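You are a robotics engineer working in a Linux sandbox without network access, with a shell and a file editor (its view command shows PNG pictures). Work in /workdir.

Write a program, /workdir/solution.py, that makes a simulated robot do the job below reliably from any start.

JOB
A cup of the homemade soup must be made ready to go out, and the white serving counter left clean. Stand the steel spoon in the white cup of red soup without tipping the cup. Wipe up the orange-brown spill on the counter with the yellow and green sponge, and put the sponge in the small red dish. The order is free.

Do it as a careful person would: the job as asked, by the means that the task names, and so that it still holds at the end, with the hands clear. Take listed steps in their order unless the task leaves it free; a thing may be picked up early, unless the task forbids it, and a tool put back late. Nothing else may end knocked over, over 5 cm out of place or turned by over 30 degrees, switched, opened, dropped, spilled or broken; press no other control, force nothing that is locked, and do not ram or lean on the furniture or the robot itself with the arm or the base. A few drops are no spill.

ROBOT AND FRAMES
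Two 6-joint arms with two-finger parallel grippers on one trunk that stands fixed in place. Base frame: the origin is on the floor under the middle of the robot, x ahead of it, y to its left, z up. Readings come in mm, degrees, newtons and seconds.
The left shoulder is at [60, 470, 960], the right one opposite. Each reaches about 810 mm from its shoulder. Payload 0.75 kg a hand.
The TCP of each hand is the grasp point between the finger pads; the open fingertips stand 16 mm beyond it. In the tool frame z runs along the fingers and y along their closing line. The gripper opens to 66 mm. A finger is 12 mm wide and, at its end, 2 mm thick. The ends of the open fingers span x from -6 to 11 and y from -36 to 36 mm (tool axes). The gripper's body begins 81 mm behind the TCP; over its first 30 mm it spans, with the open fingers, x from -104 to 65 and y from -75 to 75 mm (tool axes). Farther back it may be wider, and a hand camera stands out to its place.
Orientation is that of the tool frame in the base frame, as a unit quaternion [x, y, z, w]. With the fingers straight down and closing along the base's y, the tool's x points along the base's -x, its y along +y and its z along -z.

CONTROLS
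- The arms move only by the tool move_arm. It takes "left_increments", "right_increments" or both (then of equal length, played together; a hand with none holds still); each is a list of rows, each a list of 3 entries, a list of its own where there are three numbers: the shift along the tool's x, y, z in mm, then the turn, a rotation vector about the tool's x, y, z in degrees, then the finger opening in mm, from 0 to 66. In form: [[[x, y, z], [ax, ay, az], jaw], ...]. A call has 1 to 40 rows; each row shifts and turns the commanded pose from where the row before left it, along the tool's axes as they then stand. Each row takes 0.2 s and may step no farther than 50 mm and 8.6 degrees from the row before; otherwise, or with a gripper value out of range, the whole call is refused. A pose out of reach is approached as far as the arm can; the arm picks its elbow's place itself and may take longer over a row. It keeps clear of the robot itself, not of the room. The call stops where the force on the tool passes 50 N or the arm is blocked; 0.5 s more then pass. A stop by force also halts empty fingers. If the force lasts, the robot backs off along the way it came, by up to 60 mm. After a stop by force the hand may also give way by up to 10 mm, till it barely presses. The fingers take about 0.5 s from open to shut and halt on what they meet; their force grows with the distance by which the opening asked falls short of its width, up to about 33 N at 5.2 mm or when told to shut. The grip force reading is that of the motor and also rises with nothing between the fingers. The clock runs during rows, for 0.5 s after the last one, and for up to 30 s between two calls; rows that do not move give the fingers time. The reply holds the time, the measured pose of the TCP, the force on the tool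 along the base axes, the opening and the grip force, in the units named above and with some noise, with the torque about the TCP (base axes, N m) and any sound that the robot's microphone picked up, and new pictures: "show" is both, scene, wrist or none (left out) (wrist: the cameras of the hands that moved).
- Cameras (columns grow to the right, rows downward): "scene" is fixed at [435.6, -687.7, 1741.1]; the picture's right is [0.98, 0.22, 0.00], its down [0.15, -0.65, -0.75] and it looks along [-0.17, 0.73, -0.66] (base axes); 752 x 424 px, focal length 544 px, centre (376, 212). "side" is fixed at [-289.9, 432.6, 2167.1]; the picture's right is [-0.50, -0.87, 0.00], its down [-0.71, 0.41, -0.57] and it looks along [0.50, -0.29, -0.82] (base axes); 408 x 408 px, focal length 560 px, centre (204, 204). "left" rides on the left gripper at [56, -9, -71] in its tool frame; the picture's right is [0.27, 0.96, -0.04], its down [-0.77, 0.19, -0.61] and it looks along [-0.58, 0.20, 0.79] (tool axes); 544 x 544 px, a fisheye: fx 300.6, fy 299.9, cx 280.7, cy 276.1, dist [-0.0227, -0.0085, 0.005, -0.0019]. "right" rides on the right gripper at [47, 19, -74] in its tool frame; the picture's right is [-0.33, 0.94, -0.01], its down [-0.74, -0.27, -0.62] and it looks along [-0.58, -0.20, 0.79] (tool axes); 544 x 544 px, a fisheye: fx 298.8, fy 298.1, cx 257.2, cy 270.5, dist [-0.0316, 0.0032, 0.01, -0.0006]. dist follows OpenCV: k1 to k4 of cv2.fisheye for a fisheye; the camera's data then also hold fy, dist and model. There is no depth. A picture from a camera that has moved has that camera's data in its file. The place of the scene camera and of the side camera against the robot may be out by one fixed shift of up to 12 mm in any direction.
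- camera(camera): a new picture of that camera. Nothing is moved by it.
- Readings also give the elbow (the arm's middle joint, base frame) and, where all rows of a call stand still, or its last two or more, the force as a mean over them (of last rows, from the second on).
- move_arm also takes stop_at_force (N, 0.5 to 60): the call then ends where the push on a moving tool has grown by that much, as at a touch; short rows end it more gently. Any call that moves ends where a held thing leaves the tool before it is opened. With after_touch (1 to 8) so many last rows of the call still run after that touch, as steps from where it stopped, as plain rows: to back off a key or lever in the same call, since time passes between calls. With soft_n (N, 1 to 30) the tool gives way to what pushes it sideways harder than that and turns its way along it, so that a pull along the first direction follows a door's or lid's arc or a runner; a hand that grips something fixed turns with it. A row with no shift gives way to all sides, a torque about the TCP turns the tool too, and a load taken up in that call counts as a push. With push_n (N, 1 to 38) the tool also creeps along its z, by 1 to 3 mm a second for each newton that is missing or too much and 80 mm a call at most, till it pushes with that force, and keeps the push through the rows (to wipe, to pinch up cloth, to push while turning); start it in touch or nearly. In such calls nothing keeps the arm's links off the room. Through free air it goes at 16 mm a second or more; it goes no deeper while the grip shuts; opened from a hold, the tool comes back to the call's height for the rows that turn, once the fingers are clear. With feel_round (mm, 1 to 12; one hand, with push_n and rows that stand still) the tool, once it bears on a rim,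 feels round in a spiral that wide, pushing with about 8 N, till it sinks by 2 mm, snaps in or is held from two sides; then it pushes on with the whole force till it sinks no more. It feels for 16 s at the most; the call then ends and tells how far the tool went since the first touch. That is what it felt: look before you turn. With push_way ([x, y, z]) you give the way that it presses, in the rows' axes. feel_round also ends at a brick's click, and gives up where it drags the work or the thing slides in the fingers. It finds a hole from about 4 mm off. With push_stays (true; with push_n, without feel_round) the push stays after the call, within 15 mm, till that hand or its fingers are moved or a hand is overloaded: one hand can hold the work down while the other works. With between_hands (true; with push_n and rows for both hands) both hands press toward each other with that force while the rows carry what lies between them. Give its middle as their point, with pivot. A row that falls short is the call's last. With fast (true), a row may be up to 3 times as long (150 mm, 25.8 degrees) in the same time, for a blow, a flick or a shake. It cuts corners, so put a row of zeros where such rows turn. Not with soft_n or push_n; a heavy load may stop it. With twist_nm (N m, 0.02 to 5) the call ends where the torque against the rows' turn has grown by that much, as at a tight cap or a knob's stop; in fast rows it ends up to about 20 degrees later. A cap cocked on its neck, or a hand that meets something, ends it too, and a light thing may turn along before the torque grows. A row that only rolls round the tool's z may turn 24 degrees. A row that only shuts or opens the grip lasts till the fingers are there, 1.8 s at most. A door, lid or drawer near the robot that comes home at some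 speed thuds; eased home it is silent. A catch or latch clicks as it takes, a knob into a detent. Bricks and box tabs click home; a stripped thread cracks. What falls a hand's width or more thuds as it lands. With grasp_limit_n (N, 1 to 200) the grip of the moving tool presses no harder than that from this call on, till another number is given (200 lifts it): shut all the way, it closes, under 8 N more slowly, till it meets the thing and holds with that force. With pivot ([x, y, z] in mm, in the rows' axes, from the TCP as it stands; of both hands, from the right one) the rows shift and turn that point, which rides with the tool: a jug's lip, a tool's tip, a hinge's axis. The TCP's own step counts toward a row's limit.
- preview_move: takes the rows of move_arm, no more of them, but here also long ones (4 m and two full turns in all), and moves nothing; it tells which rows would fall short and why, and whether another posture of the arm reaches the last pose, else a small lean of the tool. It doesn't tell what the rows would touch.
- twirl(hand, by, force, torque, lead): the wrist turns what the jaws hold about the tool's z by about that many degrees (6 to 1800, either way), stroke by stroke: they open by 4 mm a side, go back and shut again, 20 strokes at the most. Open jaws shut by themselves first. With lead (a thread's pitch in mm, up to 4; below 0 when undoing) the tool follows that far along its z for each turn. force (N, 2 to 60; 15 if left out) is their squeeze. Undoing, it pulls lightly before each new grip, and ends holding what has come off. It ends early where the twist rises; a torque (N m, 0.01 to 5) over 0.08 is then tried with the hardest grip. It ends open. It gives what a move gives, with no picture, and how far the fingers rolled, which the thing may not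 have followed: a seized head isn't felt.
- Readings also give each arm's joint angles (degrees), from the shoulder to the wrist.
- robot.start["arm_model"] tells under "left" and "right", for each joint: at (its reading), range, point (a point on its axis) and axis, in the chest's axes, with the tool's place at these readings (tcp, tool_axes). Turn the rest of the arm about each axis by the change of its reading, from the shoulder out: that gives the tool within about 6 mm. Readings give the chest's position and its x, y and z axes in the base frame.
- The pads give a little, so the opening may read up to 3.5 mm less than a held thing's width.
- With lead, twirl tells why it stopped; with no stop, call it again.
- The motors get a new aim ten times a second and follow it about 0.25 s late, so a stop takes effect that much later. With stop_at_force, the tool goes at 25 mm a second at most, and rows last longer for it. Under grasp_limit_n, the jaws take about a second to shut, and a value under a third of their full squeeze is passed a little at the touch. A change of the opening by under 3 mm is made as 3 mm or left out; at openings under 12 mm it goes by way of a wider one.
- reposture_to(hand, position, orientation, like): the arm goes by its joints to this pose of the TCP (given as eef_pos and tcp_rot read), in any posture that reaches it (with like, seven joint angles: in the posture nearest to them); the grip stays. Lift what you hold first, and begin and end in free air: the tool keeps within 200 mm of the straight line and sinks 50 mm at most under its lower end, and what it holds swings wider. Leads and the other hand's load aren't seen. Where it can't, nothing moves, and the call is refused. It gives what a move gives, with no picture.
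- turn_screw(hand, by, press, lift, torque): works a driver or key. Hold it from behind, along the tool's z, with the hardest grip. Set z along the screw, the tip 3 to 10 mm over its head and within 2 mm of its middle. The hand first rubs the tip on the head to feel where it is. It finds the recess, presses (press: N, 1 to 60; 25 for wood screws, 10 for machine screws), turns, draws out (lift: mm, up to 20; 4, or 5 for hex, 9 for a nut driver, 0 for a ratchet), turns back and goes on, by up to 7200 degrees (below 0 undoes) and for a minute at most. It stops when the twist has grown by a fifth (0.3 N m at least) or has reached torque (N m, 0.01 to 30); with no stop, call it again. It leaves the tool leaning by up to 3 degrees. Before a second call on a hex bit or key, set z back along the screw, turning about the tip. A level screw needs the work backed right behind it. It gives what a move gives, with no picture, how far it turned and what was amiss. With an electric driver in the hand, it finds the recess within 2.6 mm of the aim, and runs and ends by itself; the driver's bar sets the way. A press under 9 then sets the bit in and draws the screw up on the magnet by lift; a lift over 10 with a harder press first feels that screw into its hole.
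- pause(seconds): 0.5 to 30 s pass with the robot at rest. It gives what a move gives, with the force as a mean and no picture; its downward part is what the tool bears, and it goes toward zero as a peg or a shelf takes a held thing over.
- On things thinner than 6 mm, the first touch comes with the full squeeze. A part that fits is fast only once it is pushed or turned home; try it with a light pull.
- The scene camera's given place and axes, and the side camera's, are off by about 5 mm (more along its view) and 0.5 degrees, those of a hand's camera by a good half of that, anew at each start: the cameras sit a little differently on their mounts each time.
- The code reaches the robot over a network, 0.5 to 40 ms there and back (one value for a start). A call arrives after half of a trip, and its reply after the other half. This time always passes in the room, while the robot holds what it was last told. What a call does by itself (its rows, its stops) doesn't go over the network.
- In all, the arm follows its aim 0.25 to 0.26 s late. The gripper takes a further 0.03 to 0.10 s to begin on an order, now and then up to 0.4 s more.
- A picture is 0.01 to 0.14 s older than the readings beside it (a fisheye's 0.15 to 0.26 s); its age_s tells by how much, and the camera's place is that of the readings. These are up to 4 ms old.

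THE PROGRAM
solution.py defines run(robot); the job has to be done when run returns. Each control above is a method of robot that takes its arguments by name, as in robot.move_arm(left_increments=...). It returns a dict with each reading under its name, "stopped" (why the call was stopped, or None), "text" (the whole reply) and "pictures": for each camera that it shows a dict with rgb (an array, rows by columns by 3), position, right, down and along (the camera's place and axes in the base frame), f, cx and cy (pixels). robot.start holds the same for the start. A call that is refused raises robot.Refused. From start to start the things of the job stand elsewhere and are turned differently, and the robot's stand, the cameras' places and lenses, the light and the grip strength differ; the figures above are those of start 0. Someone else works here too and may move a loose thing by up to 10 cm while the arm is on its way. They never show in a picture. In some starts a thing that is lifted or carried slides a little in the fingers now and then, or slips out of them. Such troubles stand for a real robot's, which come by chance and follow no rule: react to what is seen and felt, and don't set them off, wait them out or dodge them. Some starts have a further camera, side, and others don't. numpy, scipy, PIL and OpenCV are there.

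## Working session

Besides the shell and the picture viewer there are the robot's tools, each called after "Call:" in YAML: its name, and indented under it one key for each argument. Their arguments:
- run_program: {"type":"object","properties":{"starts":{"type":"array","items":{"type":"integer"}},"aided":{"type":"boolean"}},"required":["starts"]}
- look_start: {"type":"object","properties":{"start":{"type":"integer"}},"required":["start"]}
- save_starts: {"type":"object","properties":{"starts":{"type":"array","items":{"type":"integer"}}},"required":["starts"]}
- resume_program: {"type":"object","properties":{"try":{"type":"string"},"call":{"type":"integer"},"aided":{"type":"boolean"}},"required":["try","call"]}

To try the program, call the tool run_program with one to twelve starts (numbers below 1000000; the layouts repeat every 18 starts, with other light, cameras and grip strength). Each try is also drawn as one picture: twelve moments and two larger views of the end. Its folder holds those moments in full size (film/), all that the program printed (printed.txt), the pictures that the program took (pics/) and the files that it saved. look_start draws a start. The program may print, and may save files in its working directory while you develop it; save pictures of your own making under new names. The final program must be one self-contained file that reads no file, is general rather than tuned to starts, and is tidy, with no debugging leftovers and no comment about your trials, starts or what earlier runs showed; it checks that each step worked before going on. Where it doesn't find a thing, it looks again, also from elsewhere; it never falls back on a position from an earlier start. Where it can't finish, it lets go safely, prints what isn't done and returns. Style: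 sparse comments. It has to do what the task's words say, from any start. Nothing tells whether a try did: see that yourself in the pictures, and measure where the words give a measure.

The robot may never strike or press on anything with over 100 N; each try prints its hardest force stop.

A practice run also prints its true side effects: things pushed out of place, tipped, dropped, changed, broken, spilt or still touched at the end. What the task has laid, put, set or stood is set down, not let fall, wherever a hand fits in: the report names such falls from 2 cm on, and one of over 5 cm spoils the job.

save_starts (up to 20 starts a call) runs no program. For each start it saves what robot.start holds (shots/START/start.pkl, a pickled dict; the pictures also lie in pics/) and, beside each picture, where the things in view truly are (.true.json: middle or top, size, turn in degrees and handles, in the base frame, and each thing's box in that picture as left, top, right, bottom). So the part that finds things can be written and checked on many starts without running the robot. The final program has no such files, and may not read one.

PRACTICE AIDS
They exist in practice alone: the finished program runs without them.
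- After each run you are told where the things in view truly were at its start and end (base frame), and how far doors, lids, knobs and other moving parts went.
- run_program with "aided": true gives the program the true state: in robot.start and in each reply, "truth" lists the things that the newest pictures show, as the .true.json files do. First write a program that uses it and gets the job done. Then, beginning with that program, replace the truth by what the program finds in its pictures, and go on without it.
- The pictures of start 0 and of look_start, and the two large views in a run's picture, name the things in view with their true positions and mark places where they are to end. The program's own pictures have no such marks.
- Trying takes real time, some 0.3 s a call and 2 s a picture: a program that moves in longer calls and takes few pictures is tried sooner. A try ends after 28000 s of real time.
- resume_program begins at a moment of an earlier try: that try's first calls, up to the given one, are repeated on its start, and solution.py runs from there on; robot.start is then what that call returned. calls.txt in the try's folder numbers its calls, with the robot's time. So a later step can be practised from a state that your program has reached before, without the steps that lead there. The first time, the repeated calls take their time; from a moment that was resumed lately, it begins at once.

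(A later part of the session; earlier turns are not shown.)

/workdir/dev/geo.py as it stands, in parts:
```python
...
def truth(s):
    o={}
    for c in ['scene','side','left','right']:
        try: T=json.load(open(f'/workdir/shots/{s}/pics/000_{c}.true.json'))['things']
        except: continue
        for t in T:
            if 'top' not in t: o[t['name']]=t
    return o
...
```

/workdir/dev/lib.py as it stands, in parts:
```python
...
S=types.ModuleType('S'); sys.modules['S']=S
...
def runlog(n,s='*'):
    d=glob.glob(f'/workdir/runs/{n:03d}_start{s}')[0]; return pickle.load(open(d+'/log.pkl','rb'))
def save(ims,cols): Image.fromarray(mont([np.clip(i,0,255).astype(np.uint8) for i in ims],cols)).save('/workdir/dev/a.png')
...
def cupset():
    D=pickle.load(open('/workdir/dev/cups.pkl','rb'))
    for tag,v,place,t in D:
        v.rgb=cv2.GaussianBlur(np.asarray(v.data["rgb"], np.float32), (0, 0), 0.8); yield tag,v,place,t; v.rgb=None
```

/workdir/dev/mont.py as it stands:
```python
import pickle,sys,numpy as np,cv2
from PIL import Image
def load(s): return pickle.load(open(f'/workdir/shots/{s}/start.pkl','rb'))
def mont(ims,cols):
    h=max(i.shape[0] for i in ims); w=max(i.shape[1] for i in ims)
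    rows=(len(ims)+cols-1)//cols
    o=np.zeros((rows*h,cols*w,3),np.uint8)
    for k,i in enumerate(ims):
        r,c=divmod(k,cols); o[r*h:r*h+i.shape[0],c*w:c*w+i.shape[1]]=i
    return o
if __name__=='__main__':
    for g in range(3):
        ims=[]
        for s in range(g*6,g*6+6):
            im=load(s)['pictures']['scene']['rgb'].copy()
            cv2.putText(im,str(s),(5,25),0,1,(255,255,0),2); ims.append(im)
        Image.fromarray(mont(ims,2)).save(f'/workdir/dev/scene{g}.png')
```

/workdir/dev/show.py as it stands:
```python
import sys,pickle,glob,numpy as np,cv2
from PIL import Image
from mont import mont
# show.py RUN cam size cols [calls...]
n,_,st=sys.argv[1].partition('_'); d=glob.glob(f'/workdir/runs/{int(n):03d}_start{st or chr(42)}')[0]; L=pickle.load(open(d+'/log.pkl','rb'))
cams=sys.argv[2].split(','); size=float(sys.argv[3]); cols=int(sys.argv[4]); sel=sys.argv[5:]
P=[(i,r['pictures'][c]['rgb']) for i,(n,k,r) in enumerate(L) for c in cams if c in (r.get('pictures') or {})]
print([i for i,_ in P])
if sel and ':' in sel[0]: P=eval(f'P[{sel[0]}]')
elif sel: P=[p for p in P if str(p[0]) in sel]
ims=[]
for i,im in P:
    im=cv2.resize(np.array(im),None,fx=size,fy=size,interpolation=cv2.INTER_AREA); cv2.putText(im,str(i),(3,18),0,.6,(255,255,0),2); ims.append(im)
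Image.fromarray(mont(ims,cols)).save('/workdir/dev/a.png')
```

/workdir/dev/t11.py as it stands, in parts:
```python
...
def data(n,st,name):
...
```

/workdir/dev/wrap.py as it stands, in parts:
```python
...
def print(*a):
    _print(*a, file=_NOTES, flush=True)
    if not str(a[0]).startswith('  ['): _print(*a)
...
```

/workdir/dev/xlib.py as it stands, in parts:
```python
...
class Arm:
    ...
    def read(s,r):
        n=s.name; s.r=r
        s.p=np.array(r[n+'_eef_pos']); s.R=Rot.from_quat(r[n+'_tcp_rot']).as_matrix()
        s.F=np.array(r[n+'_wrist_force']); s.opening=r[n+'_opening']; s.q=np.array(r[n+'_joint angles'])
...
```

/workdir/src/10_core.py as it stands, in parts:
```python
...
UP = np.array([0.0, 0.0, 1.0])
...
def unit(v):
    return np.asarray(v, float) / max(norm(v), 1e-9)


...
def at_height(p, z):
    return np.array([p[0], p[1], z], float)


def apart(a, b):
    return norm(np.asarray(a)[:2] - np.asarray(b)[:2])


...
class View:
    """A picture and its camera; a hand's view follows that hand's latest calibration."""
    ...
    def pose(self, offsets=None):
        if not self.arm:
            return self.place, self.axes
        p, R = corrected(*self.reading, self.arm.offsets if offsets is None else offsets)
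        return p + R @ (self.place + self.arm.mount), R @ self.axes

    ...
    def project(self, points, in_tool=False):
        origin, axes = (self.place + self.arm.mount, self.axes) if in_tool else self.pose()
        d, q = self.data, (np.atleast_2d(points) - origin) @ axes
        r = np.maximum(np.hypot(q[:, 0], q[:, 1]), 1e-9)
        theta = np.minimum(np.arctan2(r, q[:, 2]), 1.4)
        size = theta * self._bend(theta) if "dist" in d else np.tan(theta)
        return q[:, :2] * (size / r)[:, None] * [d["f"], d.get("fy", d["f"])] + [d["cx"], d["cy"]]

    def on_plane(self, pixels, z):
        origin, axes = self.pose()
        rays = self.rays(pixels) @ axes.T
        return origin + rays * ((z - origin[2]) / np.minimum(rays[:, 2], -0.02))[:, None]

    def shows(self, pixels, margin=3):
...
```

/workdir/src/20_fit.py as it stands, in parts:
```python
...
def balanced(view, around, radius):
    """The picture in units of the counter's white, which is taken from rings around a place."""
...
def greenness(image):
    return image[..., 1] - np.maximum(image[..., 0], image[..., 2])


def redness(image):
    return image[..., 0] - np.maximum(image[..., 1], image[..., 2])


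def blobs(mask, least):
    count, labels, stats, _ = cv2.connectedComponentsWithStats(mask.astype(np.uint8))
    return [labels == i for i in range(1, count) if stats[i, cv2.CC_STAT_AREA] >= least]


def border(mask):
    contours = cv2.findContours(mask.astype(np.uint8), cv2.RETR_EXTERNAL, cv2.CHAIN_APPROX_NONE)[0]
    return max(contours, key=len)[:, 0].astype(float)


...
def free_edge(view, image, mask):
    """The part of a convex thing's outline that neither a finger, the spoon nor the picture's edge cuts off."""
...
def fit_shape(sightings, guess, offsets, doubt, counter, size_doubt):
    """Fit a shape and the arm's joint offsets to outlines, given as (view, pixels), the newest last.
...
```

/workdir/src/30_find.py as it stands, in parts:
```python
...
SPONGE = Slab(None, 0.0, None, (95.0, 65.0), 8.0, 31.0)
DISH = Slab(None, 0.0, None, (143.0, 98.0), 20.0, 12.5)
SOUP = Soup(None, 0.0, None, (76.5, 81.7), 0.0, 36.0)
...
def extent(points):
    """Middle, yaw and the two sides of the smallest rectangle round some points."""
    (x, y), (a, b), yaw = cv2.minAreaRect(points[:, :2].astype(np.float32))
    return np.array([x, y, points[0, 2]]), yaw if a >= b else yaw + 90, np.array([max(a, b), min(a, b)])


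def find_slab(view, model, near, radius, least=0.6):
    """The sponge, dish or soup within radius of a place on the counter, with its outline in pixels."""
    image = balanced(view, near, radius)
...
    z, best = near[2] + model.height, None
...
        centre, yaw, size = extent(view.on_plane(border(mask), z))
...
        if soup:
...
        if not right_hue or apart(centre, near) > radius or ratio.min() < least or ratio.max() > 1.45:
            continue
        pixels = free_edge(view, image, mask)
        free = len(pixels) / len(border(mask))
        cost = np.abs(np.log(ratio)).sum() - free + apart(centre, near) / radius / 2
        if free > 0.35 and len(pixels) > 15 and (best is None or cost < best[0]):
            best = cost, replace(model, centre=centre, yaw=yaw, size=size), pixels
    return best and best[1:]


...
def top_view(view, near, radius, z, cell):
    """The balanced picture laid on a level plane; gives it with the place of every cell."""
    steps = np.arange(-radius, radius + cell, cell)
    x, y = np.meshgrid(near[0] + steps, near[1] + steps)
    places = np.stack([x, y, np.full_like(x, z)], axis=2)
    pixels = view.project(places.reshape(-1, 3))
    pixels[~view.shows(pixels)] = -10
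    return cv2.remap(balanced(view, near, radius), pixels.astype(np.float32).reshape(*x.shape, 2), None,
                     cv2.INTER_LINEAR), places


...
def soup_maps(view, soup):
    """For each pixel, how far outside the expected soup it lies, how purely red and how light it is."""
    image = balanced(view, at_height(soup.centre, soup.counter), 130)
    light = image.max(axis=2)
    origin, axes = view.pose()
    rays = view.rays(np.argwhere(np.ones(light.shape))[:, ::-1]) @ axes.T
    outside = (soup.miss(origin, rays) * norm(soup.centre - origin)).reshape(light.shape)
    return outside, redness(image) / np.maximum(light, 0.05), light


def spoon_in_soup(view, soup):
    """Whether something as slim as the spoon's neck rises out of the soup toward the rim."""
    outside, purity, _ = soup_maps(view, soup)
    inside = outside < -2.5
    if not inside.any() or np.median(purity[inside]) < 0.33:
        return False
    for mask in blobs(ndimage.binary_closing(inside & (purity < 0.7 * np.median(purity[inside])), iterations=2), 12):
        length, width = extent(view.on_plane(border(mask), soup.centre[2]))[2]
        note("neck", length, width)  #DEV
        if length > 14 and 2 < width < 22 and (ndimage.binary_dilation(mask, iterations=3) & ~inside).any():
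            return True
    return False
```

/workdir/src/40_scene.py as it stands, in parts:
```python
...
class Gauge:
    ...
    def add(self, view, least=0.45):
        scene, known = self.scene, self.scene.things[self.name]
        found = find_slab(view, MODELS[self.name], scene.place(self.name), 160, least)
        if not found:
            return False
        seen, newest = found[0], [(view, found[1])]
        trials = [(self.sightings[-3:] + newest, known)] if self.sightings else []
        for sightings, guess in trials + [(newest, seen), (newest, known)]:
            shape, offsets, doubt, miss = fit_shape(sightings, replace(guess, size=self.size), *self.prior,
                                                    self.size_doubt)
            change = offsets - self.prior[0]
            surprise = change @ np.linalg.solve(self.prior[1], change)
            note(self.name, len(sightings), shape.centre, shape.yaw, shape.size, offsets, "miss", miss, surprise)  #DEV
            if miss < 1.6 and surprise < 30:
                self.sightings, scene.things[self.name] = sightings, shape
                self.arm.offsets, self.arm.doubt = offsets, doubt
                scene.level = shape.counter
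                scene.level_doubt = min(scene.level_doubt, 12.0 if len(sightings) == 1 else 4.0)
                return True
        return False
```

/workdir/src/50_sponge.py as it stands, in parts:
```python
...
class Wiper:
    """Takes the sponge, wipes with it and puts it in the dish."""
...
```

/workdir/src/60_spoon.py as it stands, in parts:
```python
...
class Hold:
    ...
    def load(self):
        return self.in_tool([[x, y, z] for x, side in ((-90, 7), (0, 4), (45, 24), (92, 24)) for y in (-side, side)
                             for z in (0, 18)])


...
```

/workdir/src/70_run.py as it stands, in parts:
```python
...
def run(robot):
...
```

View /workdir/dev/a.png

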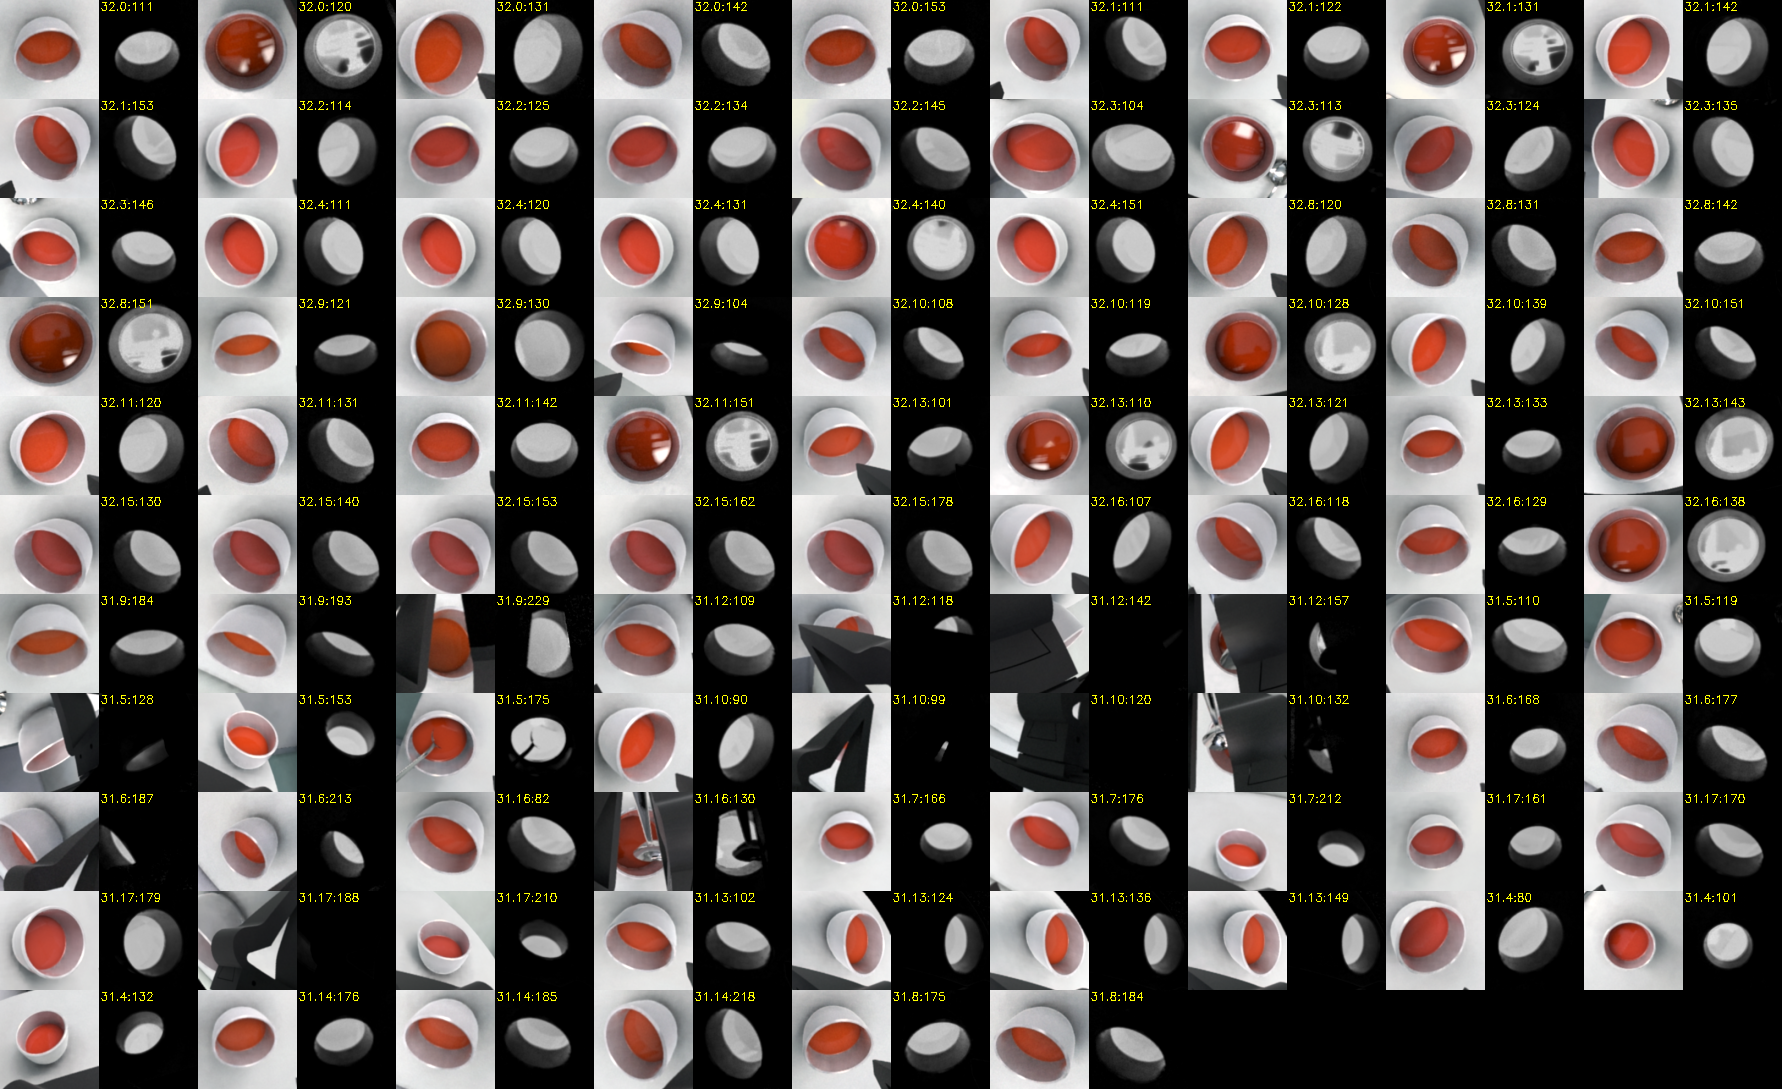

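```bash
cd /workdir && python3 - <<'E'
p='src/30_find.py'; s=open(p).read()
a=s.index('def find_slab'); b=s.index('def top_view')
s=s[:a]+'''def find_slab(view, model, near, radius, least=0.6):
    """The sponge, dish or soup within radius of a place on the counter, with its outline in pixels."""
    image = balanced(view, near, radius)
    sponge, soup = model.usual == SPONGE.usual, isinstance(model, Soup)
    colour = greenness(image) if sponge else redness(image)
    purity = colour / np.maximum(image.max(axis=2), 0.1)
    z, best = near[2] + model.height, None
    for mask in blobs((colour > 0.045) & (purity > 0.17) if sponge else (colour > 0.16) & (purity > 0.33), 60):
        # The soup tints the cup's wall, and differs from that only by the purity of its red.
        own = purity > 0.72 * np.percentile(purity[mask], 85) if soup else colour > np.percentile(colour[mask], 35) / 2
        mask = max(blobs(ndimage.binary_dilation(mask, iterations=12 if soup else 3) & own, 1), key=np.sum)
        centre, yaw, size = extent(view.on_plane(border(mask), z))
        r, g, b = image[mask].T
        ratio, orange = size / model.usual, np.percentile((g - b) / np.maximum(r - b, 0.01), 70)
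        if soup:
            ratio = np.minimum(ratio * [1, 2], ratio[0])
        right_hue = sponge or (orange > ORANGE if soup else orange < 0.14)
        HUES.append((apart(centre, near), ratio, orange))  #DEV
        if not right_hue or apart(centre, near) > radius or ratio.min() < least or ratio.max() > 1.45:
            continue
        pixels = free_edge(view, image, mask)
        free = len(pixels) / len(border(mask))
        cost = np.abs(np.log(ratio)).sum() - free + apart(centre, near) / radius / 2
        if free > 0.35 and len(pixels) > 15 and (best is None or cost < best[0]):
            best = cost, replace(model, centre=centre, yaw=yaw, size=size), pixels
    return best and best[1:]


ORANGE, HUES = -1, []  #DEV
'''+s[b:]
open(p,'w').write(s)
E
cd dev && cat > t31.py <<'E'
from lib import *
ims=[];R=[]
for k,(tag,v,place,t) in enumerate(cupset()):
    if not tag.startswith('32'): continue
    px=v.project(place+UP*50)[0]
    if not v.shows(px,10)[0]: continue
    S.HUES.clear()
    f=find_slab(v,SOUP,place,160,0.45)
    el=np.degrees(np.arcsin(unit(v.pose()[0]-place-UP*36)[2]))
    if not f: print(tag,'none',round(el)); continue
    sh,o,d,miss=fit_shape([(v,f[1])],replace(f[0],size=np.array(SOUP.usual)),np.zeros(6),v.arm.doubt,(place[2],4),0.04)
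    hue=min(S.HUES,key=lambda h:h[0])[2]
    R.append((el,miss,hue,*sh.size,t['size'][0]))
    if miss>1.2:
        im=np.array(v.data['rgb']).copy()
        for u in f[1]: im[int(round(u[1])),int(round(u[0]))]=(0,255,0)
        u,w=np.clip(px.astype(int),110,434); im=im[w-110:w+110,u-110:u+110].copy()
        cv2.putText(im,tag+' %.1f'%miss,(3,12),0,.45,(255,255,0),1); ims.append(im)
R=np.array(R); np.set_printoptions(precision=2)
for m in (R[:,0]<65,R[:,0]>=65): print(m.sum(),'miss',np.percentile(R[m,1],[10,50,90,100]),'hue',np.percentile(R[m,2],[0,5,50,100]),np.median(R[m,3:],axis=0))
save(ims[:32],8)
E
python3 t31.py
```

```text
125 miss [0.46 0.52 0.59 0.72] hue [0.06 0.08 0.17 0.28] [77.16 82.05 92.  ]
38 miss [0.69 1.04 1.86 2.6 ] hue [0.11 0.12 0.23 0.28] [76.49 81.55 92.  ]
```

View /workdir/dev/a.png

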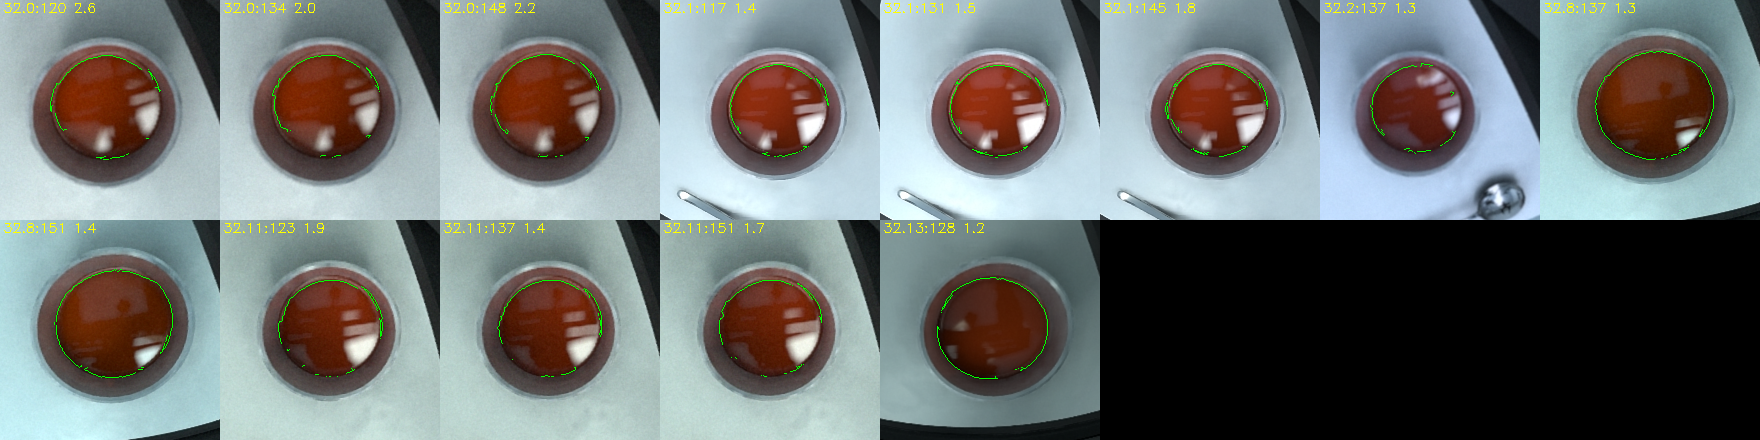

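```bash
cd /workdir && python3 - <<'E'
p='src/30_find.py'; s=open(p).read()
a=s.index("        # The soup tints"); b=s.index("        centre, yaw, size = extent(view.on_plane(border(mask), z))")
s=s[:a]+'''        if soup:    # it tints the cup's wall, and differs from that only by the purity of its red
            own = ndimage.binary_opening(purity > 0.72 * np.percentile(purity[mask], 85), iterations=2)
        else:
            own = colour > np.percentile(colour[mask], 35) / 2
        mask = max(blobs(ndimage.binary_dilation(mask, iterations=12 if soup else 3) & own, 1), key=np.sum, default=mask)
'''+s[b:]
open(p,'w').write(s)
E
cd dev && python3 t31.py; cat t28.py; cat > t32.py <<'E'
from lib import *
H={'soup cup':[], 'red sponge dish':[]}; F={'soup cup':[], 'red sponge dish':[]}
for s in range(36):
    d=load(s)
    for c in ('scene','side'):
        if c not in d['pictures']: continue
        v=View(d['pictures'][c])
        T=truth(s)
        for n,m in (('soup cup',SOUP),('red sponge dish',DISH)):
            t=T[n]; place=at_height(t['centre'],T['soup cup']['foot_top_z'][0]); S.HUES.clear()
            find_slab(v,m,place,750)
            for dist,ratio,h in S.HUES:
                if dist<50 and ratio.min()>.6: H[n].append((h,*ratio))
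                elif dist<750 and ratio.min()>.6 and ratio.max()<1.45: F[n].append((s,c,round(dist),ratio,round(h,2)))
np.set_printoptions(precision=2)
for n in H: print(n,len(H[n]),np.percentile(H[n],[0,5,50,95,100],axis=0).T); print(len(F[n]),F[n][:30])
E
python3 t32.py
```

```text
125 miss [0.45 0.51 0.6  0.76] hue [0.06 0.08 0.17 0.28] [77.16 82.04 92.  ]
38 miss [0.66 0.92 1.26 1.49] hue [0.11 0.12 0.23 0.28] [76.47 81.55 92.  ]
from lib import *
import time
from multiprocessing import Pool
cv2.setNumThreads(1)
def one(s):
    d=load(s); T={**truth(s%18),**truth(s)}; t=time.time()
    for n in ('left','right'):
        if n not in d['pictures']: d['pictures'][n]=load(0)['pictures'][n]
    sc=Scene(Fake(d)); o=[]
    for k,n in (('sponge','sponge'),('dish','red sponge dish'),('cup','soup cup'),('spoon','soup spoon')):
        x=sc.things.get(k); o.append('-' if x is None else '?' if n not in T else '%d'%apart(x.centre,T[n]['centre']))
    sp=sc.things.get('spoon')
    if sp and 'soup spoon' in T: o.append('y%d s%.2f'%(wrap(sp.yaw-T['soup spoon']['yaw']),sp.score))
    o.append('spill' if 'spill' in sc.things else 'NOSPILL')
    t0=time.time()-t
    if 'soup spoon' in T and 'soup cup' in T:
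        sc.level=T['soup spoon']['foot_top_z'][0]; sc.things['spoon']=Spoon(np.array(T['soup spoon']['centre']),T['soup spoon']['yaw'],1)
        sc.things['cup']=replace(SOUP,centre=at_height(T['soup cup']['centre'],sc.level+36),size=np.array(SOUP.usual))
        v=Server(sc); o.append('oh%d cup%d'%(sc.overhang(T['soup spoon']['centre']),apart(T['soup spoon']['centre'],T['soup cup']['centre']))); o+=['%.1f %s'%v.best_grasp(a) for a in sc.arms]
    return '%2d '%s+' '.join(o)+' %.1fs %.1fs'%(t0,time.time()-t-t0)
print('\n'.join(Pool(2).map(one,range(36))))Traceback (most recent call last):
  File "/workdir/dev/t32.py", line 10, in <module>
    t=T[n]; place=at_height(t['centre'],T['soup cup']['foot_top_z'][0]); S.HUES.clear()
      ~^^^
KeyError: 'red sponge dish'
```

```bash
cd /workdir/dev && sed -i "s/            t=T\[n\]; place=at_height(t\['centre'\],T\['soup cup'\]\['foot_top_z'\]\[0\])/            if n not in T: continue\n            t=T[n]; place=at_height(t['centre'],t['centre'][2]-(35 if m is SOUP else 6))/" t32.py && python3 t32.py
```

```text
soup cup 50 [[0.06 0.09 0.19 0.27 0.29]
 [0.66 0.7  0.83 0.92 0.93]
 [0.66 0.7  0.83 0.92 0.93]]
3 [(0, 'side', 491, array([1.22, 1.22]), np.float32(-0.08)), (18, 'side', 499, array([1.21, 1.21]), np.float32(0.04)), (28, 'side', 354, array([1.43, 1.43]), np.float32(-0.1))]
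red sponge dish 68 [[-0.24 -0.22 -0.07  0.02  0.04]
 [ 0.69  0.9   1.    1.03  1.09]
 [ 0.82  0.97  1.01  1.05  1.08]]
0 []
```

```bash
cd /workdir && python3 - <<'E'
p='src/30_find.py'; s=open(p).read()
s=s.replace('''        right_hue = sponge or (orange > ORANGE if soup else orange < 0.14)
        HUES.append((apart(centre, near), ratio, orange))  #DEV
        if not right_hue or apart''','''        off_hue = 0.0 if sponge else max(0.0, 0.06 - orange if soup else orange - 0.06)
        if off_hue > 0.06 or apart''')
s=s.replace("cost = np.abs(np.log(ratio)).sum() - free + apart","cost = np.abs(np.log(ratio)).sum() + 8 * off_hue - free + apart")
s=s.replace("ORANGE, HUES = -1, []  #DEV\n","").replace("radius, least=0.6):","radius, least=0.55):")
s=s.replace('''how far outside the expected soup it lies, how purely red and how light it is."""''','''how far outside the expected soup it lies and how purely red it is."""''')
s=s.replace("np.maximum(light, 0.05), light","np.maximum(light, 0.1)").replace("outside, purity, _ =","outside, purity =")
open(p,'w').write(s)
p='src/60_spoon.py'; s=open(p).read()
s=s.replace("outside, purity, _ =","outside, purity =")
open(p,'w').write(s)
p='src/40_scene.py'; s=open(p).read()
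s=s.replace("if miss < 1.6 and","if miss < 2.0 and")
open(p,'w').write(s)
E
cat > dev/spoononly.py <<'E'

Wiper.work = lambda self: None
E
./build.sh dev/spoononly.py && cd dev && python3 t28.py | cut -c1-60
```

```text
 0 12 13 8 3 y1 s0.71 spill oh173 cup184 inf None 0.0 (-20, 
 1 18 20 24 6 y4 s0.63 spill oh145 cup140 8.8 (-20, 20, 0) 0
 2 11 9 6 5 y4 s0.60 spill oh110 cup128 13.7 (-35, 20, 0) 0.
 3 22 25 53 37 y0 s0.66 spill oh91 cup118 0.7 (-20, 0, 0) in
 4 8 ? 1 14 y1 s0.58 spill oh113 cup133 0.1 (-20, 0, 0) inf 
 5 36 38 14 26 y0 s0.73 spill oh49 cup157 6.0 (-20, 0, 0) 9.
 6 31 33 11 37 y-1 s0.68 spill oh80 cup158 inf None 1.2 (-20
 7 17 12 25 24 y-1 s0.68 spill oh160 cup159 14.9 (-20, 30, 8
 8 4 5 19 - spill oh260 cup280 17.9 (-50, 30, 0) 1.2 (-20, -
 9 25 28 40 18 y0 s0.60 spill oh200 cup246 inf None 6.3 (-20
10 33 31 31 39 y0 s0.73 spill oh213 cup235 inf None 2.5 (-20
11 19 20 4 12 y3 s0.73 spill oh126 cup153 inf None 0.0 (-20,
12 14 14 4 11 y-3 s0.69 spill oh80 cup134 inf None 5.2 (-20,
13 4 3 13 12 y0 s0.60 spill oh130 cup170 27.4 (-35, 10, 16) 
14 16 15 8 15 y1 s0.56 spill oh143 cup189 inf None 0.0 (-20,
15 24 17 ? 30 y0 s0.61 spill 4.9s 0.0s
16 14 13 31 15 y3 s0.60 spill oh203 cup228 inf None 2.5 (-20
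17 20 23 ? 16 y0 s0.58 spill 4.8s 0.0s
18 5 3 14 6 y1 s0.69 spill oh186 cup184 inf None 0.0 (-20, 0
19 26 32 33 6 y4 s0.56 spill oh149 cup140 8.8 (-20, 20, 0) 0
20 17 11 16 30 y4 s0.66 spill oh101 cup128 13.9 (-35, 20, 0)
21 18 18 46 29 y0 s0.44 spill oh69 cup118 0.7 (-20, 0, 0) in
22 5 ? 14 8 y1 s0.53 spill oh117 cup133 0.1 (-20, 0, 0) inf 
23 44 47 20 32 y0 s0.74 spill oh56 cup157 6.0 (-20, 0, 0) 9.
24 32 33 17 24 y4 s0.70 spill oh64 cup158 inf None 1.2 (-20,
25 32 35 14 18 y-1 s0.76 spill oh155 cup159 14.9 (-20, 30, 8
26 15 13 37 18 y1 s0.52 spill oh260 cup280 18.0 (-50, 30, 0)
27 32 39 43 18 y0 s0.40 spill oh195 cup246 inf None 6.3 (-20
28 40 46 22 18 y0 s0.66 spill oh209 cup235 inf None 2.5 (-20
29 18 16 4 11 y3 s0.63 spill oh129 cup153 inf None 0.0 (-20,
30 23 26 18 10 y2 s0.65 spill oh89 cup134 inf None 5.2 (-20,
31 14 15 22 15 y0 s0.65 spill oh141 cup170 27.5 (-35, 10, 16
32 8 7 9 12 y1 s0.58 spill oh150 cup189 inf None 0.0 (-20, 0
33 63 74 ? 42 y0 s0.60 spill 4.4s 0.0s
34 15 15 17 4 y3 s0.65 spill oh229 cup228 inf None 2.5 (-20,
35 17 12 ? 20 y0 s0.77 spill 5.3s 0.0s
```

Call:
run_program:
  starts: [0,2,4,15]
  aided: true

```text
start 0: the program ran to its end; ended at 136 s after 98 calls; force stops 0; side effects: sponge was laid on the spill, not wiped over it; picture: runs/033_start0/film.png
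truly, at the start (base frame, mm): soup spoon middle [335.0, -139.0, 959.0], turned 79.0 degrees; soup cup top [502.0, -61.0, 956.0], turned 32.0 degrees; sponge middle [348.0, 212.0, 966.0]; sponge dish top [378.0, 403.0, 954.0], turned -54.0 degrees; red sponge dish middle [378.0, 403.0, 957.0], turned -54.0 degrees; soup cup middle [502.0, -61.0, 984.0], turned 32.0 degrees
truly, at the end (base frame, mm): soup spoon middle [543.0, -73.0, 1015.0], turned 168.0 degrees; soup cup top [502.0, -61.0, 956.0], turned 33.0 degrees; sponge middle [348.0, 212.0, 966.0]; sponge dish top [378.0, 403.0, 954.0], turned -54.0 degrees; red sponge dish middle [378.0, 403.0, 957.0], turned -54.0 degrees; mug middle [478.0, 711.0, 1008.0], turned -31.0 degrees; cup rack middle [514.0, 789.0, 1013.0], turned -91.0 degrees; mug middle [563.0, 770.0, 1008.0], turned -91.0 degrees
Trouble: the cup is not where it was seen
Not done: the spill is not wiped up; the sponge is not in the dish

start 2: the program ran to its end; ended at 270 s after 166 calls; force stops 0; side effects: sponge was laid on the spill, not wiped over it; picture: runs/033_start2/film.png
truly, at the start (base frame, mm): soup spoon middle [372.0, -99.0, 944.0], turned -84.0 degrees; soup cup top [500.0, -113.0, 941.0], turned -84.0 degrees; sponge middle [386.0, 228.0, 951.0]; sponge dish top [504.0, 324.0, 939.0], turned -27.0 degrees; soup cup middle [500.0, -113.0, 968.0], turned -84.0 degrees; red sponge dish middle [504.0, 324.0, 942.0], turned -27.0 degrees
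truly, at the end (base frame, mm): soup spoon middle [372.0, -99.0, 944.0], turned -84.0 degrees; soup cup top [500.0, -113.0, 941.0], turned -84.0 degrees; sponge middle [386.0, 228.0, 951.0]; sponge dish top [504.0, 324.0, 939.0], turned -27.0 degrees; red sponge dish middle [504.0, 324.0, 942.0], turned -27.0 degrees; mug middle [482.0, 721.0, 991.0], turned -29.0 degrees; cup rack middle [513.0, 799.0, 996.0], turned -89.0 degrees
Trouble: the cup is not where it was seen
Trouble: the cup is not where it was seen
Trouble: the cup is not where it was seen
Trouble: the cup is not where it was seen
Trouble: the cup is not where it was seen
Trouble: the cup is not where it was seen
Trouble: the cup is not where it was seen
Trouble: the cup is not where it was seen
Trouble: the cup is not where it was seen
Trouble: the cup is not where it was seen
Not done: the spill is not wiped up; the sponge is not in the dish; the spoon does not stand in the cup

start 4: the program ran to its end; ended at 87 s after 65 calls; force stops 0; side effects: sponge was laid on the spill, not wiped over it; picture: runs/033_start4/film.png
truly, at the start (base frame, mm): soup spoon middle [361.0, 464.0, 961.0], turned -56.0 degrees; soup cup top [448.0, 565.0, 958.0], turned -79.0 degrees; sponge middle [197.0, 706.0, 968.0]; sponge dish top [139.0, 837.0, 956.0], turned 116.0 degrees; soup cup middle [448.0, 565.0, 986.0], turned -79.0 degrees; far fridge door middle [642.0, -428.0, 1119.0], turned to 0.0 degrees (shut 0.0, open 110.0); near fridge door middle [229.0, -862.0, 1119.0], turned to 0.0 degrees (shut 0.0, open 110.0)
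truly, at the end (base frame, mm): soup spoon middle [463.0, 526.0, 1017.0], turned 109.0 degrees; soup cup top [448.0, 565.0, 958.0], turned -79.0 degrees; sponge middle [197.0, 706.0, 968.0]; sponge dish top [139.0, 837.0, 956.0], turned 116.0 degrees; soup cup middle [448.0, 565.0, 986.0], turned -79.0 degrees; far fridge door middle [642.0, -428.0, 1119.0], turned to 0.0 degrees (shut 0.0, open 110.0); near fridge door middle [229.0, -862.0, 1119.0], turned to 0.0 degrees (shut 0.0, open 110.0)
truly, parts that move: far fridge door turns from 0 (shut) to 110 (open) degrees: 0 at the start, 0 to 0 on the way, 0 at the end; near fridge door turns from 0 (shut) to 110 (open) degrees: 0 at the start, 0 to 0 on the way, 0 at the end
Not done: the spill is not wiped up; the sponge is not in the dish

start 15: the program ran to its end; ended at 95 s after 65 calls; force stops 0; side effects: sponge was laid on the spill, not wiped over it; picture: runs/033_start15/film.png
truly, at the start (base frame, mm): soup spoon middle [381.0, 18.0, 932.0], turned -85.0 degrees; soup cup top [517.0, 13.0, 929.0], turned -86.0 degrees; sponge middle [510.0, 331.0, 939.0]; sponge dish top [459.0, 528.0, 927.0], turned -69.0 degrees; red sponge dish middle [459.0, 528.0, 930.0], turned -69.0 degrees; far fridge door middle [11.0, -785.0, 1088.0], turned to 0.0 degrees (shut 0.0, open 110.0); mug middle [462.0, 836.0, 980.0], turned -26.0 degrees
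truly, at the end (base frame, mm): soup spoon middle [500.0, -27.0, 988.0], turned 59.0 degrees; soup cup top [517.0, 13.0, 929.0], turned -86.0 degrees; sponge middle [510.0, 331.0, 939.0]; sponge dish top [459.0, 528.0, 927.0], turned -69.0 degrees; red sponge dish middle [459.0, 528.0, 930.0], turned -69.0 degrees; far fridge door middle [11.0, -785.0, 1088.0], turned to 0.0 degrees (shut 0.0, open 110.0); mug middle [462.0, 836.0, 980.0], turned -26.0 degrees
truly, parts that move: far fridge door turns from 0 (shut) to 110 (open) degrees: 0 at the start, 0 to 0 on the way, 0 at the end
Not done: the spill is not wiped up; the sponge is not in the dish
```

```bash
cd /workdir && head -22 runs/033_start2/notes.txt | cut -c1-150; echo; cut -c1-150 runs/033_start0/notes.txt; grep -hE 'below|hold|TRUE|shut|neck' runs/033_start4/notes.txt runs/033_start15/notes.txt; cd dev; python3 show.py 33_2 right .75 4 0:8
```

```text
4 cup 1 [516.7 -107.0 975.0] 114.3 [76.5 81.4] [-0.0 -0.3 -0.4 0.1 -1.8 0.0] miss 0.46 0.48
7 cup 2 [499.1 -100.9 976.9] 114.3 [76.0 80.7] [-0.0 -0.7 -0.6 2.2 -0.0 -3.5] miss 0.62 2.45
10 cup 3 [496.8 -100.8 976.9] 114.3 [76.0 80.4] [-0.0 -1.1 -0.3 2.7 -0.2 -3.9] miss 0.62 3.44
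10 release 0.49 [48.5 29.5 67.8 -48.1 55.0 -110.3]
13 cup 4 [491.9 -105.7 980.7] 114.3 [73.4 78.6] [0.0 -1.3 -0.5 2.4 0.9 -4.7] miss 2.15 4.60
13 cup 1 [497.3 -97.4 954.7] 165.2 [76.2 81.4] [-0.0 -0.2 -0.1 0.5 0.3 0.0] miss 1.09 0.07
13 release 0.02 [48.6 29.9 69.5 -47.7 52.3 -111.2]
16 cup 2 [497.1 -102.5 959.8] 165.2 [74.9 80.3] [0.0 -0.1 -0.0 0.5 0.7 -0.9] miss 5.28 0.15
16 cup 1 [498.1 -98.3 959.9] 87.6 [76.3 81.5] [-0.0 -0.2 -0.1 0.4 0.0 0.2] miss 4.82 0.05
16 cup 1 [498.1 -98.3 959.9] 165.2 [76.3 81.5] [-0.0 -0.2 -0.1 0.4 0.0 0.2] miss 4.82 0.05
Trouble: the cup is not where it was seen
21 cup 1 [515.7 -101.4 958.7] 134.5 [78.2 82.7] [0.0 0.5 0.2 0.5 -2.5 -0.1] miss 0.59 1.17
24 cup 2 [502.1 -95.4 960.4] 134.5 [78.2 82.5] [-0.0 0.2 0.1 2.6 -1.1 -3.4] miss 0.98 1.98
27 cup 3 [501.9 -95.5 961.0] 134.5 [78.6 82.7] [-0.0 -0.1 0.2 2.8 -1.4 -3.6] miss 0.87 2.20
27 release 0.00 [48.1 31.0 65.7 -48.5 55.3 -110.2]
30 cup 4 [496.6 -101.7 966.6] 134.5 [75.1 78.8] [-0.1 -0.2 0.2 2.4 -0.6 -3.3] miss 5.12 1.71
30 cup 1 [492.6 -92.2 954.6] 170.2 [76.4 81.6] [-0.0 -0.2 -0.2 1.8 0.5 0.6] miss 2.08 0.21
30 cup 1 [492.6 -92.2 954.6] 134.5 [76.4 81.6] [-0.0 -0.2 -0.2 1.8 0.5 0.6] miss 2.08 0.21
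Trouble: the cup is not where it was seen
35 cup 1 [504.4 -95.7 962.9] 118.2 [77.7 82.3] [-0.0 -0.1 0.3 2.5 -1.7 -3.7] miss 0.59 0.28
38 cup 2 [501.6 -95.5 963.2] 118.2 [78.1 82.6] [-0.0 -0.2 0.3 2.7 -1.3 -4.1] miss 0.78 0.28
41 cup 3 [501.1 -96.1 963.2] 118.2 [78.0 82.4] [-0.0 -0.4 0.6 2.8 -1.5 -4.2] miss 0.76 0.38

5 cup 1 [515.2 -62.6 997.1] 158.5 [76.8 81.6] [0.0 -0.2 -0.3 -1.0 -1.8 -0.4] miss 0.62 0.51
8 cup 2 [503.5 -58.5 997.7] 158.5 [76.9 81.3] [-0.0 -0.6 -0.4 0.5 -0.6 -3.0] miss 0.72 1.39
11 cup 3 [502.5 -57.9 994.7] 158.5 [77.7 81.7] [-0.0 -0.8 -0.2 1.1 -0.5 -3.2] miss 0.65 1.88
11 release 1.18 [45.8 30.6 61.6 -20.1 40.9 -152.1]
14 cup 4 [499.1 -60.8 995.9] 158.5 [75.6 80.7] [0.0 -0.8 -0.6 1.0 0.4 -3.1] miss 2.33 1.88
14 cup 1 [491.2 -43.2 977.4] 9.27 [76.4 81.6] [-0.0 -0.1 -0.2 2.1 -0.5 1.7] miss 0.94 0.85
14 release 1.68 [47.9 30.6 63.9 -24.7 38.9 -152.2]
18 cup 2 [497.7 -60.2 978.5] 9.27 [75.4 80.8] [0.0 0.0 0.1 -0.0 0.6 -0.3] miss 2.96 0.05
18 cup 1 [497.2 -70.3 972.4] 154.3 [76.4 81.6] [0.0 0.2 0.4 -1.0 2.2 -1.3] miss 2.70 0.89
18 cup 1 [497.2 -70.3 972.4] 9.27 [76.4 81.6] [0.0 0.2 0.4 -1.0 2.2 -1.3] miss 2.70 0.89
Trouble: the cup is not where it was seen
23 cup 1 [514.4 -59.3 980.7] 109.4 [77.6 82.5] [0.0 0.5 0.3 -0.6 -1.9 0.9] miss 0.53 1.67
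26 cup 2 [507.5 -53.8 981.3] 109.4 [78.0 82.6] [-0.0 0.2 0.3 0.8 -1.5 -2.3] miss 0.57 2.59
29 cup 3 [507.1 -53.5 982.3] 109.4 [79.0 83.4] [-0.0 -0.1 0.3 1.1 -1.5 -2.8] miss 0.56 2.88
29 release 2.00 [48.0 30.5 63.6 -43.5 48.7 -105.2]
32 cup 4 [503.1 -57.7 986.5] 109.4 [76.1 80.9] [-0.0 -0.0 -0.3 0.8 -0.5 -2.6] miss 0.93 2.55
32 release 2.65 [48.4 28.7 67.0 -44.2 47.2 -104.0]
35 cup 4 [502.7 -56.9 984.9] 109.4 [77.2 81.2] [0.0 0.1 -0.8 1.0 -0.0 -2.6] miss 0.90 2.72
38 spoon ([339.2 -131.9 948.9] 80.0 0.84)
41 spoon ([337.2 -133.9 948.9] 80.0 0.80)
41 style right (-20 0 0)
45 spoon ([339.4 -133.4 948.9] 78.0 0.71)
48 spoon ([338.4 -133.2 948.9] 79.0 0.82)
61 shut [-2.4 0.8 3.1] 7.30 952.6
64 hold 7.30 32.7 0.79 -17 0
65 release 3.14 [48.6 28.5 68.0 -44.7 46.5 -103.4]
69 hold 7.30 32.5 0.63 -19 2
69 below 0 0
69 glance 0.81 [-119.0 99.0 164.9]
72 hold 7.30 33.1 0.70 -20 4
72 cup 1 [505.0 -57.4 988.6] 70.0 [77.3 81.1] [-0.0 0.1 -0.7 0.5 -0.2 -2.8] miss 0.66 0.63
72 glance 0.78 [-146.7 50.7 198.7]
75 hold 7.30 33.5 0.83 -19 2
75 cup 2 [505.3 -57.0 988.8] 70.0 [77.4 81.1] [-0.0 0.2 -0.6 0.4 -0.2 -2.8] miss 0.60 0.84
75 release 2.69 [47.7 29.3 64.4 -39.5 48.7 -108.1]
80 hold 7.30 33.3 0.67 -20 4
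80 below 0 0
80 release 3.08 [47.2 29.9 62.2 -35.9 50.4 -111.5]
88 TRUE down [43.0 -11.0 86.0] 166.0 50 believed [40.9 -11.1 83.3] 53.9
93 TRUE away [41.0 -12.0 65.0] 168.0 43 believed
97 cup 1 [504.5 -59.3 988.9] 123.4 [77.3 81.3] [-0.0 0.2 -0.6 0.6 -0.3 -2.7] miss 0.46 0.13
97 neck 36.7 12.1
Not done: the spill is not wiped up; the sponge is not in the dish
39 shut [-5.8 -4.4 2.0] 7.30 955.1
42 hold 7.30 33.2 0.37 -16 0
48 hold 7.10 32.7 0.54 -17 -2
48 below 950 0
55 TRUE down [10.0 -40.0 76.0] 110.0 55 believed [11.4 -40.4 77.4] 50.7
60 TRUE away [15.0 -39.0 65.0] 109.0 43 believed
64 neck 27.3 16.3
39 shut [6.5 1.7 1.9] 6.20 928.8
42 hold 6.20 21.9 0.35 -19 2
48 hold 6.20 21.9 0.36 -19 0
48 below 1913 0
55 TRUE down [-18.0 -34.0 77.0] 55.0 73 believed [-21.2 -34.3 75.0] 61.0
60 TRUE away [-17.0 -40.0 65.0] 59.0 44 believed
64 neck 33.1 16.4
[0, 4, 7, 10, 13, 16, 21, 24, 27, 30, 35, 38, 41, 44, 47, 52, 55, 58, 61, 64, 69, 72, 75, 78, 81, 86, 89, 92, 95, 100, 103, 106, 109, 112, 117, 120, 123, 126, 129, 134, 137, 140, 143, 146, 151, 154, 157, 160, 163]
```

View /workdir/dev/a.png

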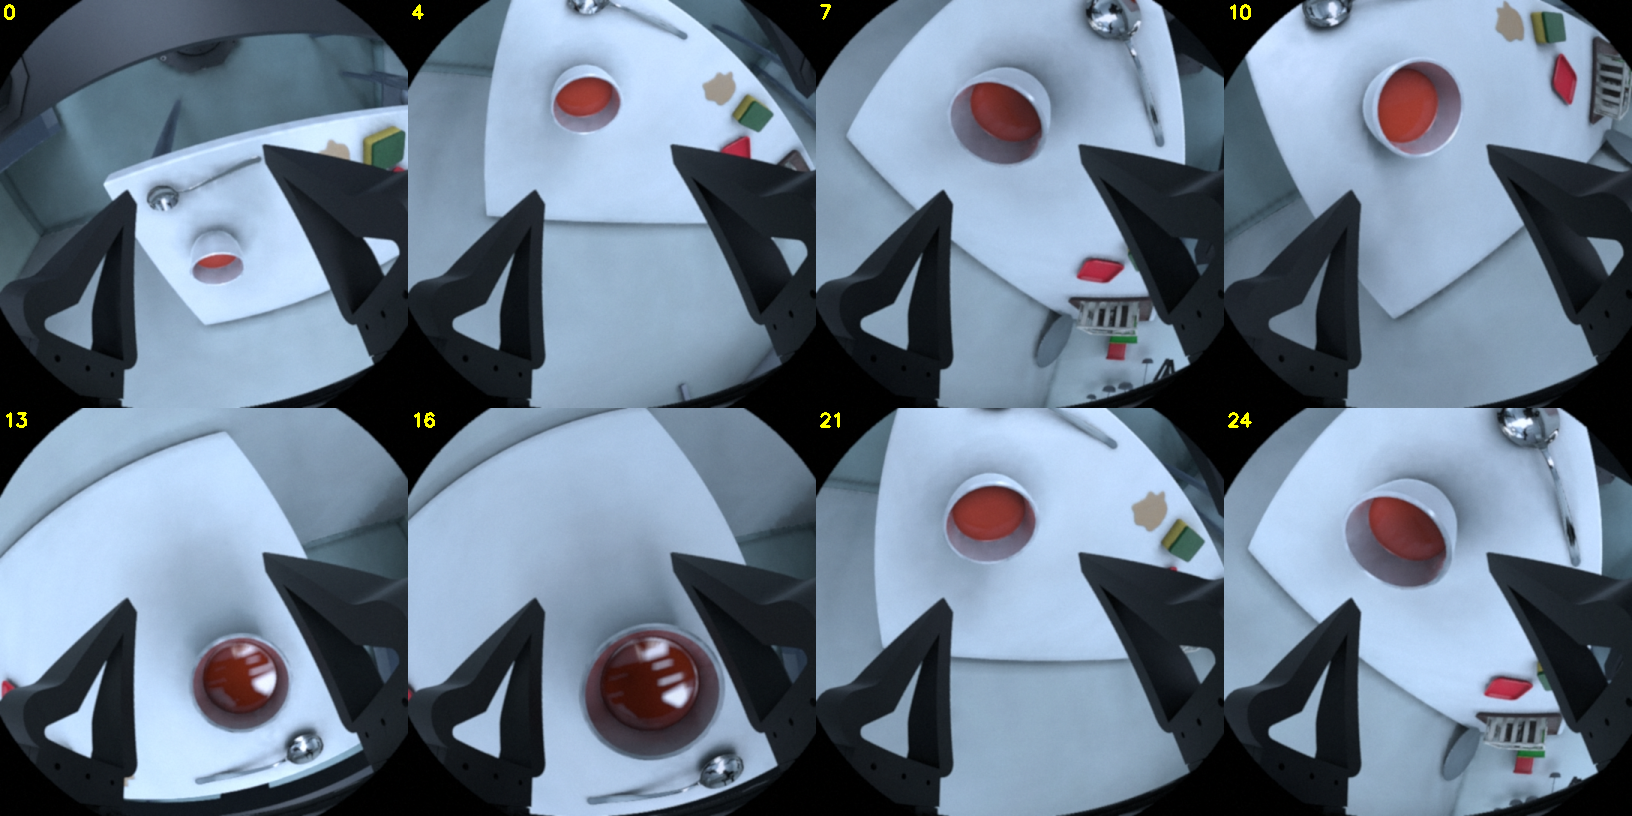

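```bash
cd /workdir/dev && cat > pick.py <<'E'
import sys
from lib import *
# pick.py scale cols run.start:call,call ...
sc=float(sys.argv[1]); ims=[]
for a in sys.argv[3:]:
    rs,cs=a.split(':'); n,s=rs.split('.'); L=runlog(int(n),s)
    for c in cs.split(','):
        c=int(c)
        while not L[c][2]['pictures']: c-=1
        im=np.array(list(L[c][2]['pictures'].values())[0]['rgb']); im=cv2.resize(im,None,fx=sc,fy=sc,interpolation=cv2.INTER_AREA); cv2.putText(im,f'{rs}:{c}',(3,18),0,.6,(255,255,0),2); ims.append(im)
save(ims,int(sys.argv[2]))
E
grep -hE 'below|hold|TRUE|shut|neck|Trou|style' ../runs/032_start9/notes.txt; python3 pick.py .8 4 33.0:64,69,72,80 33.4:42,48 33.15:42,48
```

```text
89 TRUE lifted [-2.0 6.0 20.0] 39.0 [444.0 344.0 976.0] [-0.0 -0.5 2.3]
94 TRUE left [-5.0 8.0 14.0] 30.0 [444.0 344.0 976.0] [-0.3 0.2 12.7]
Trouble: the cup is out of reach
141 style right (-20 0 0)
163 shut [-0.2 -0.2 -2.6] 8.20 970.5
166 hold 8.20 21.9 0.49 -31 16
171 hold 8.20 22.4 0.44 -30 24
171 below 4439 9
180 TRUE down [-49.0 18.0 86.0] -2.00 91 believed [-44.7 12.3 82.7] 83.5
185 TRUE away [-40.0 19.0 67.0] -20.0 44 believed
189 neck 33.7 12.4
```

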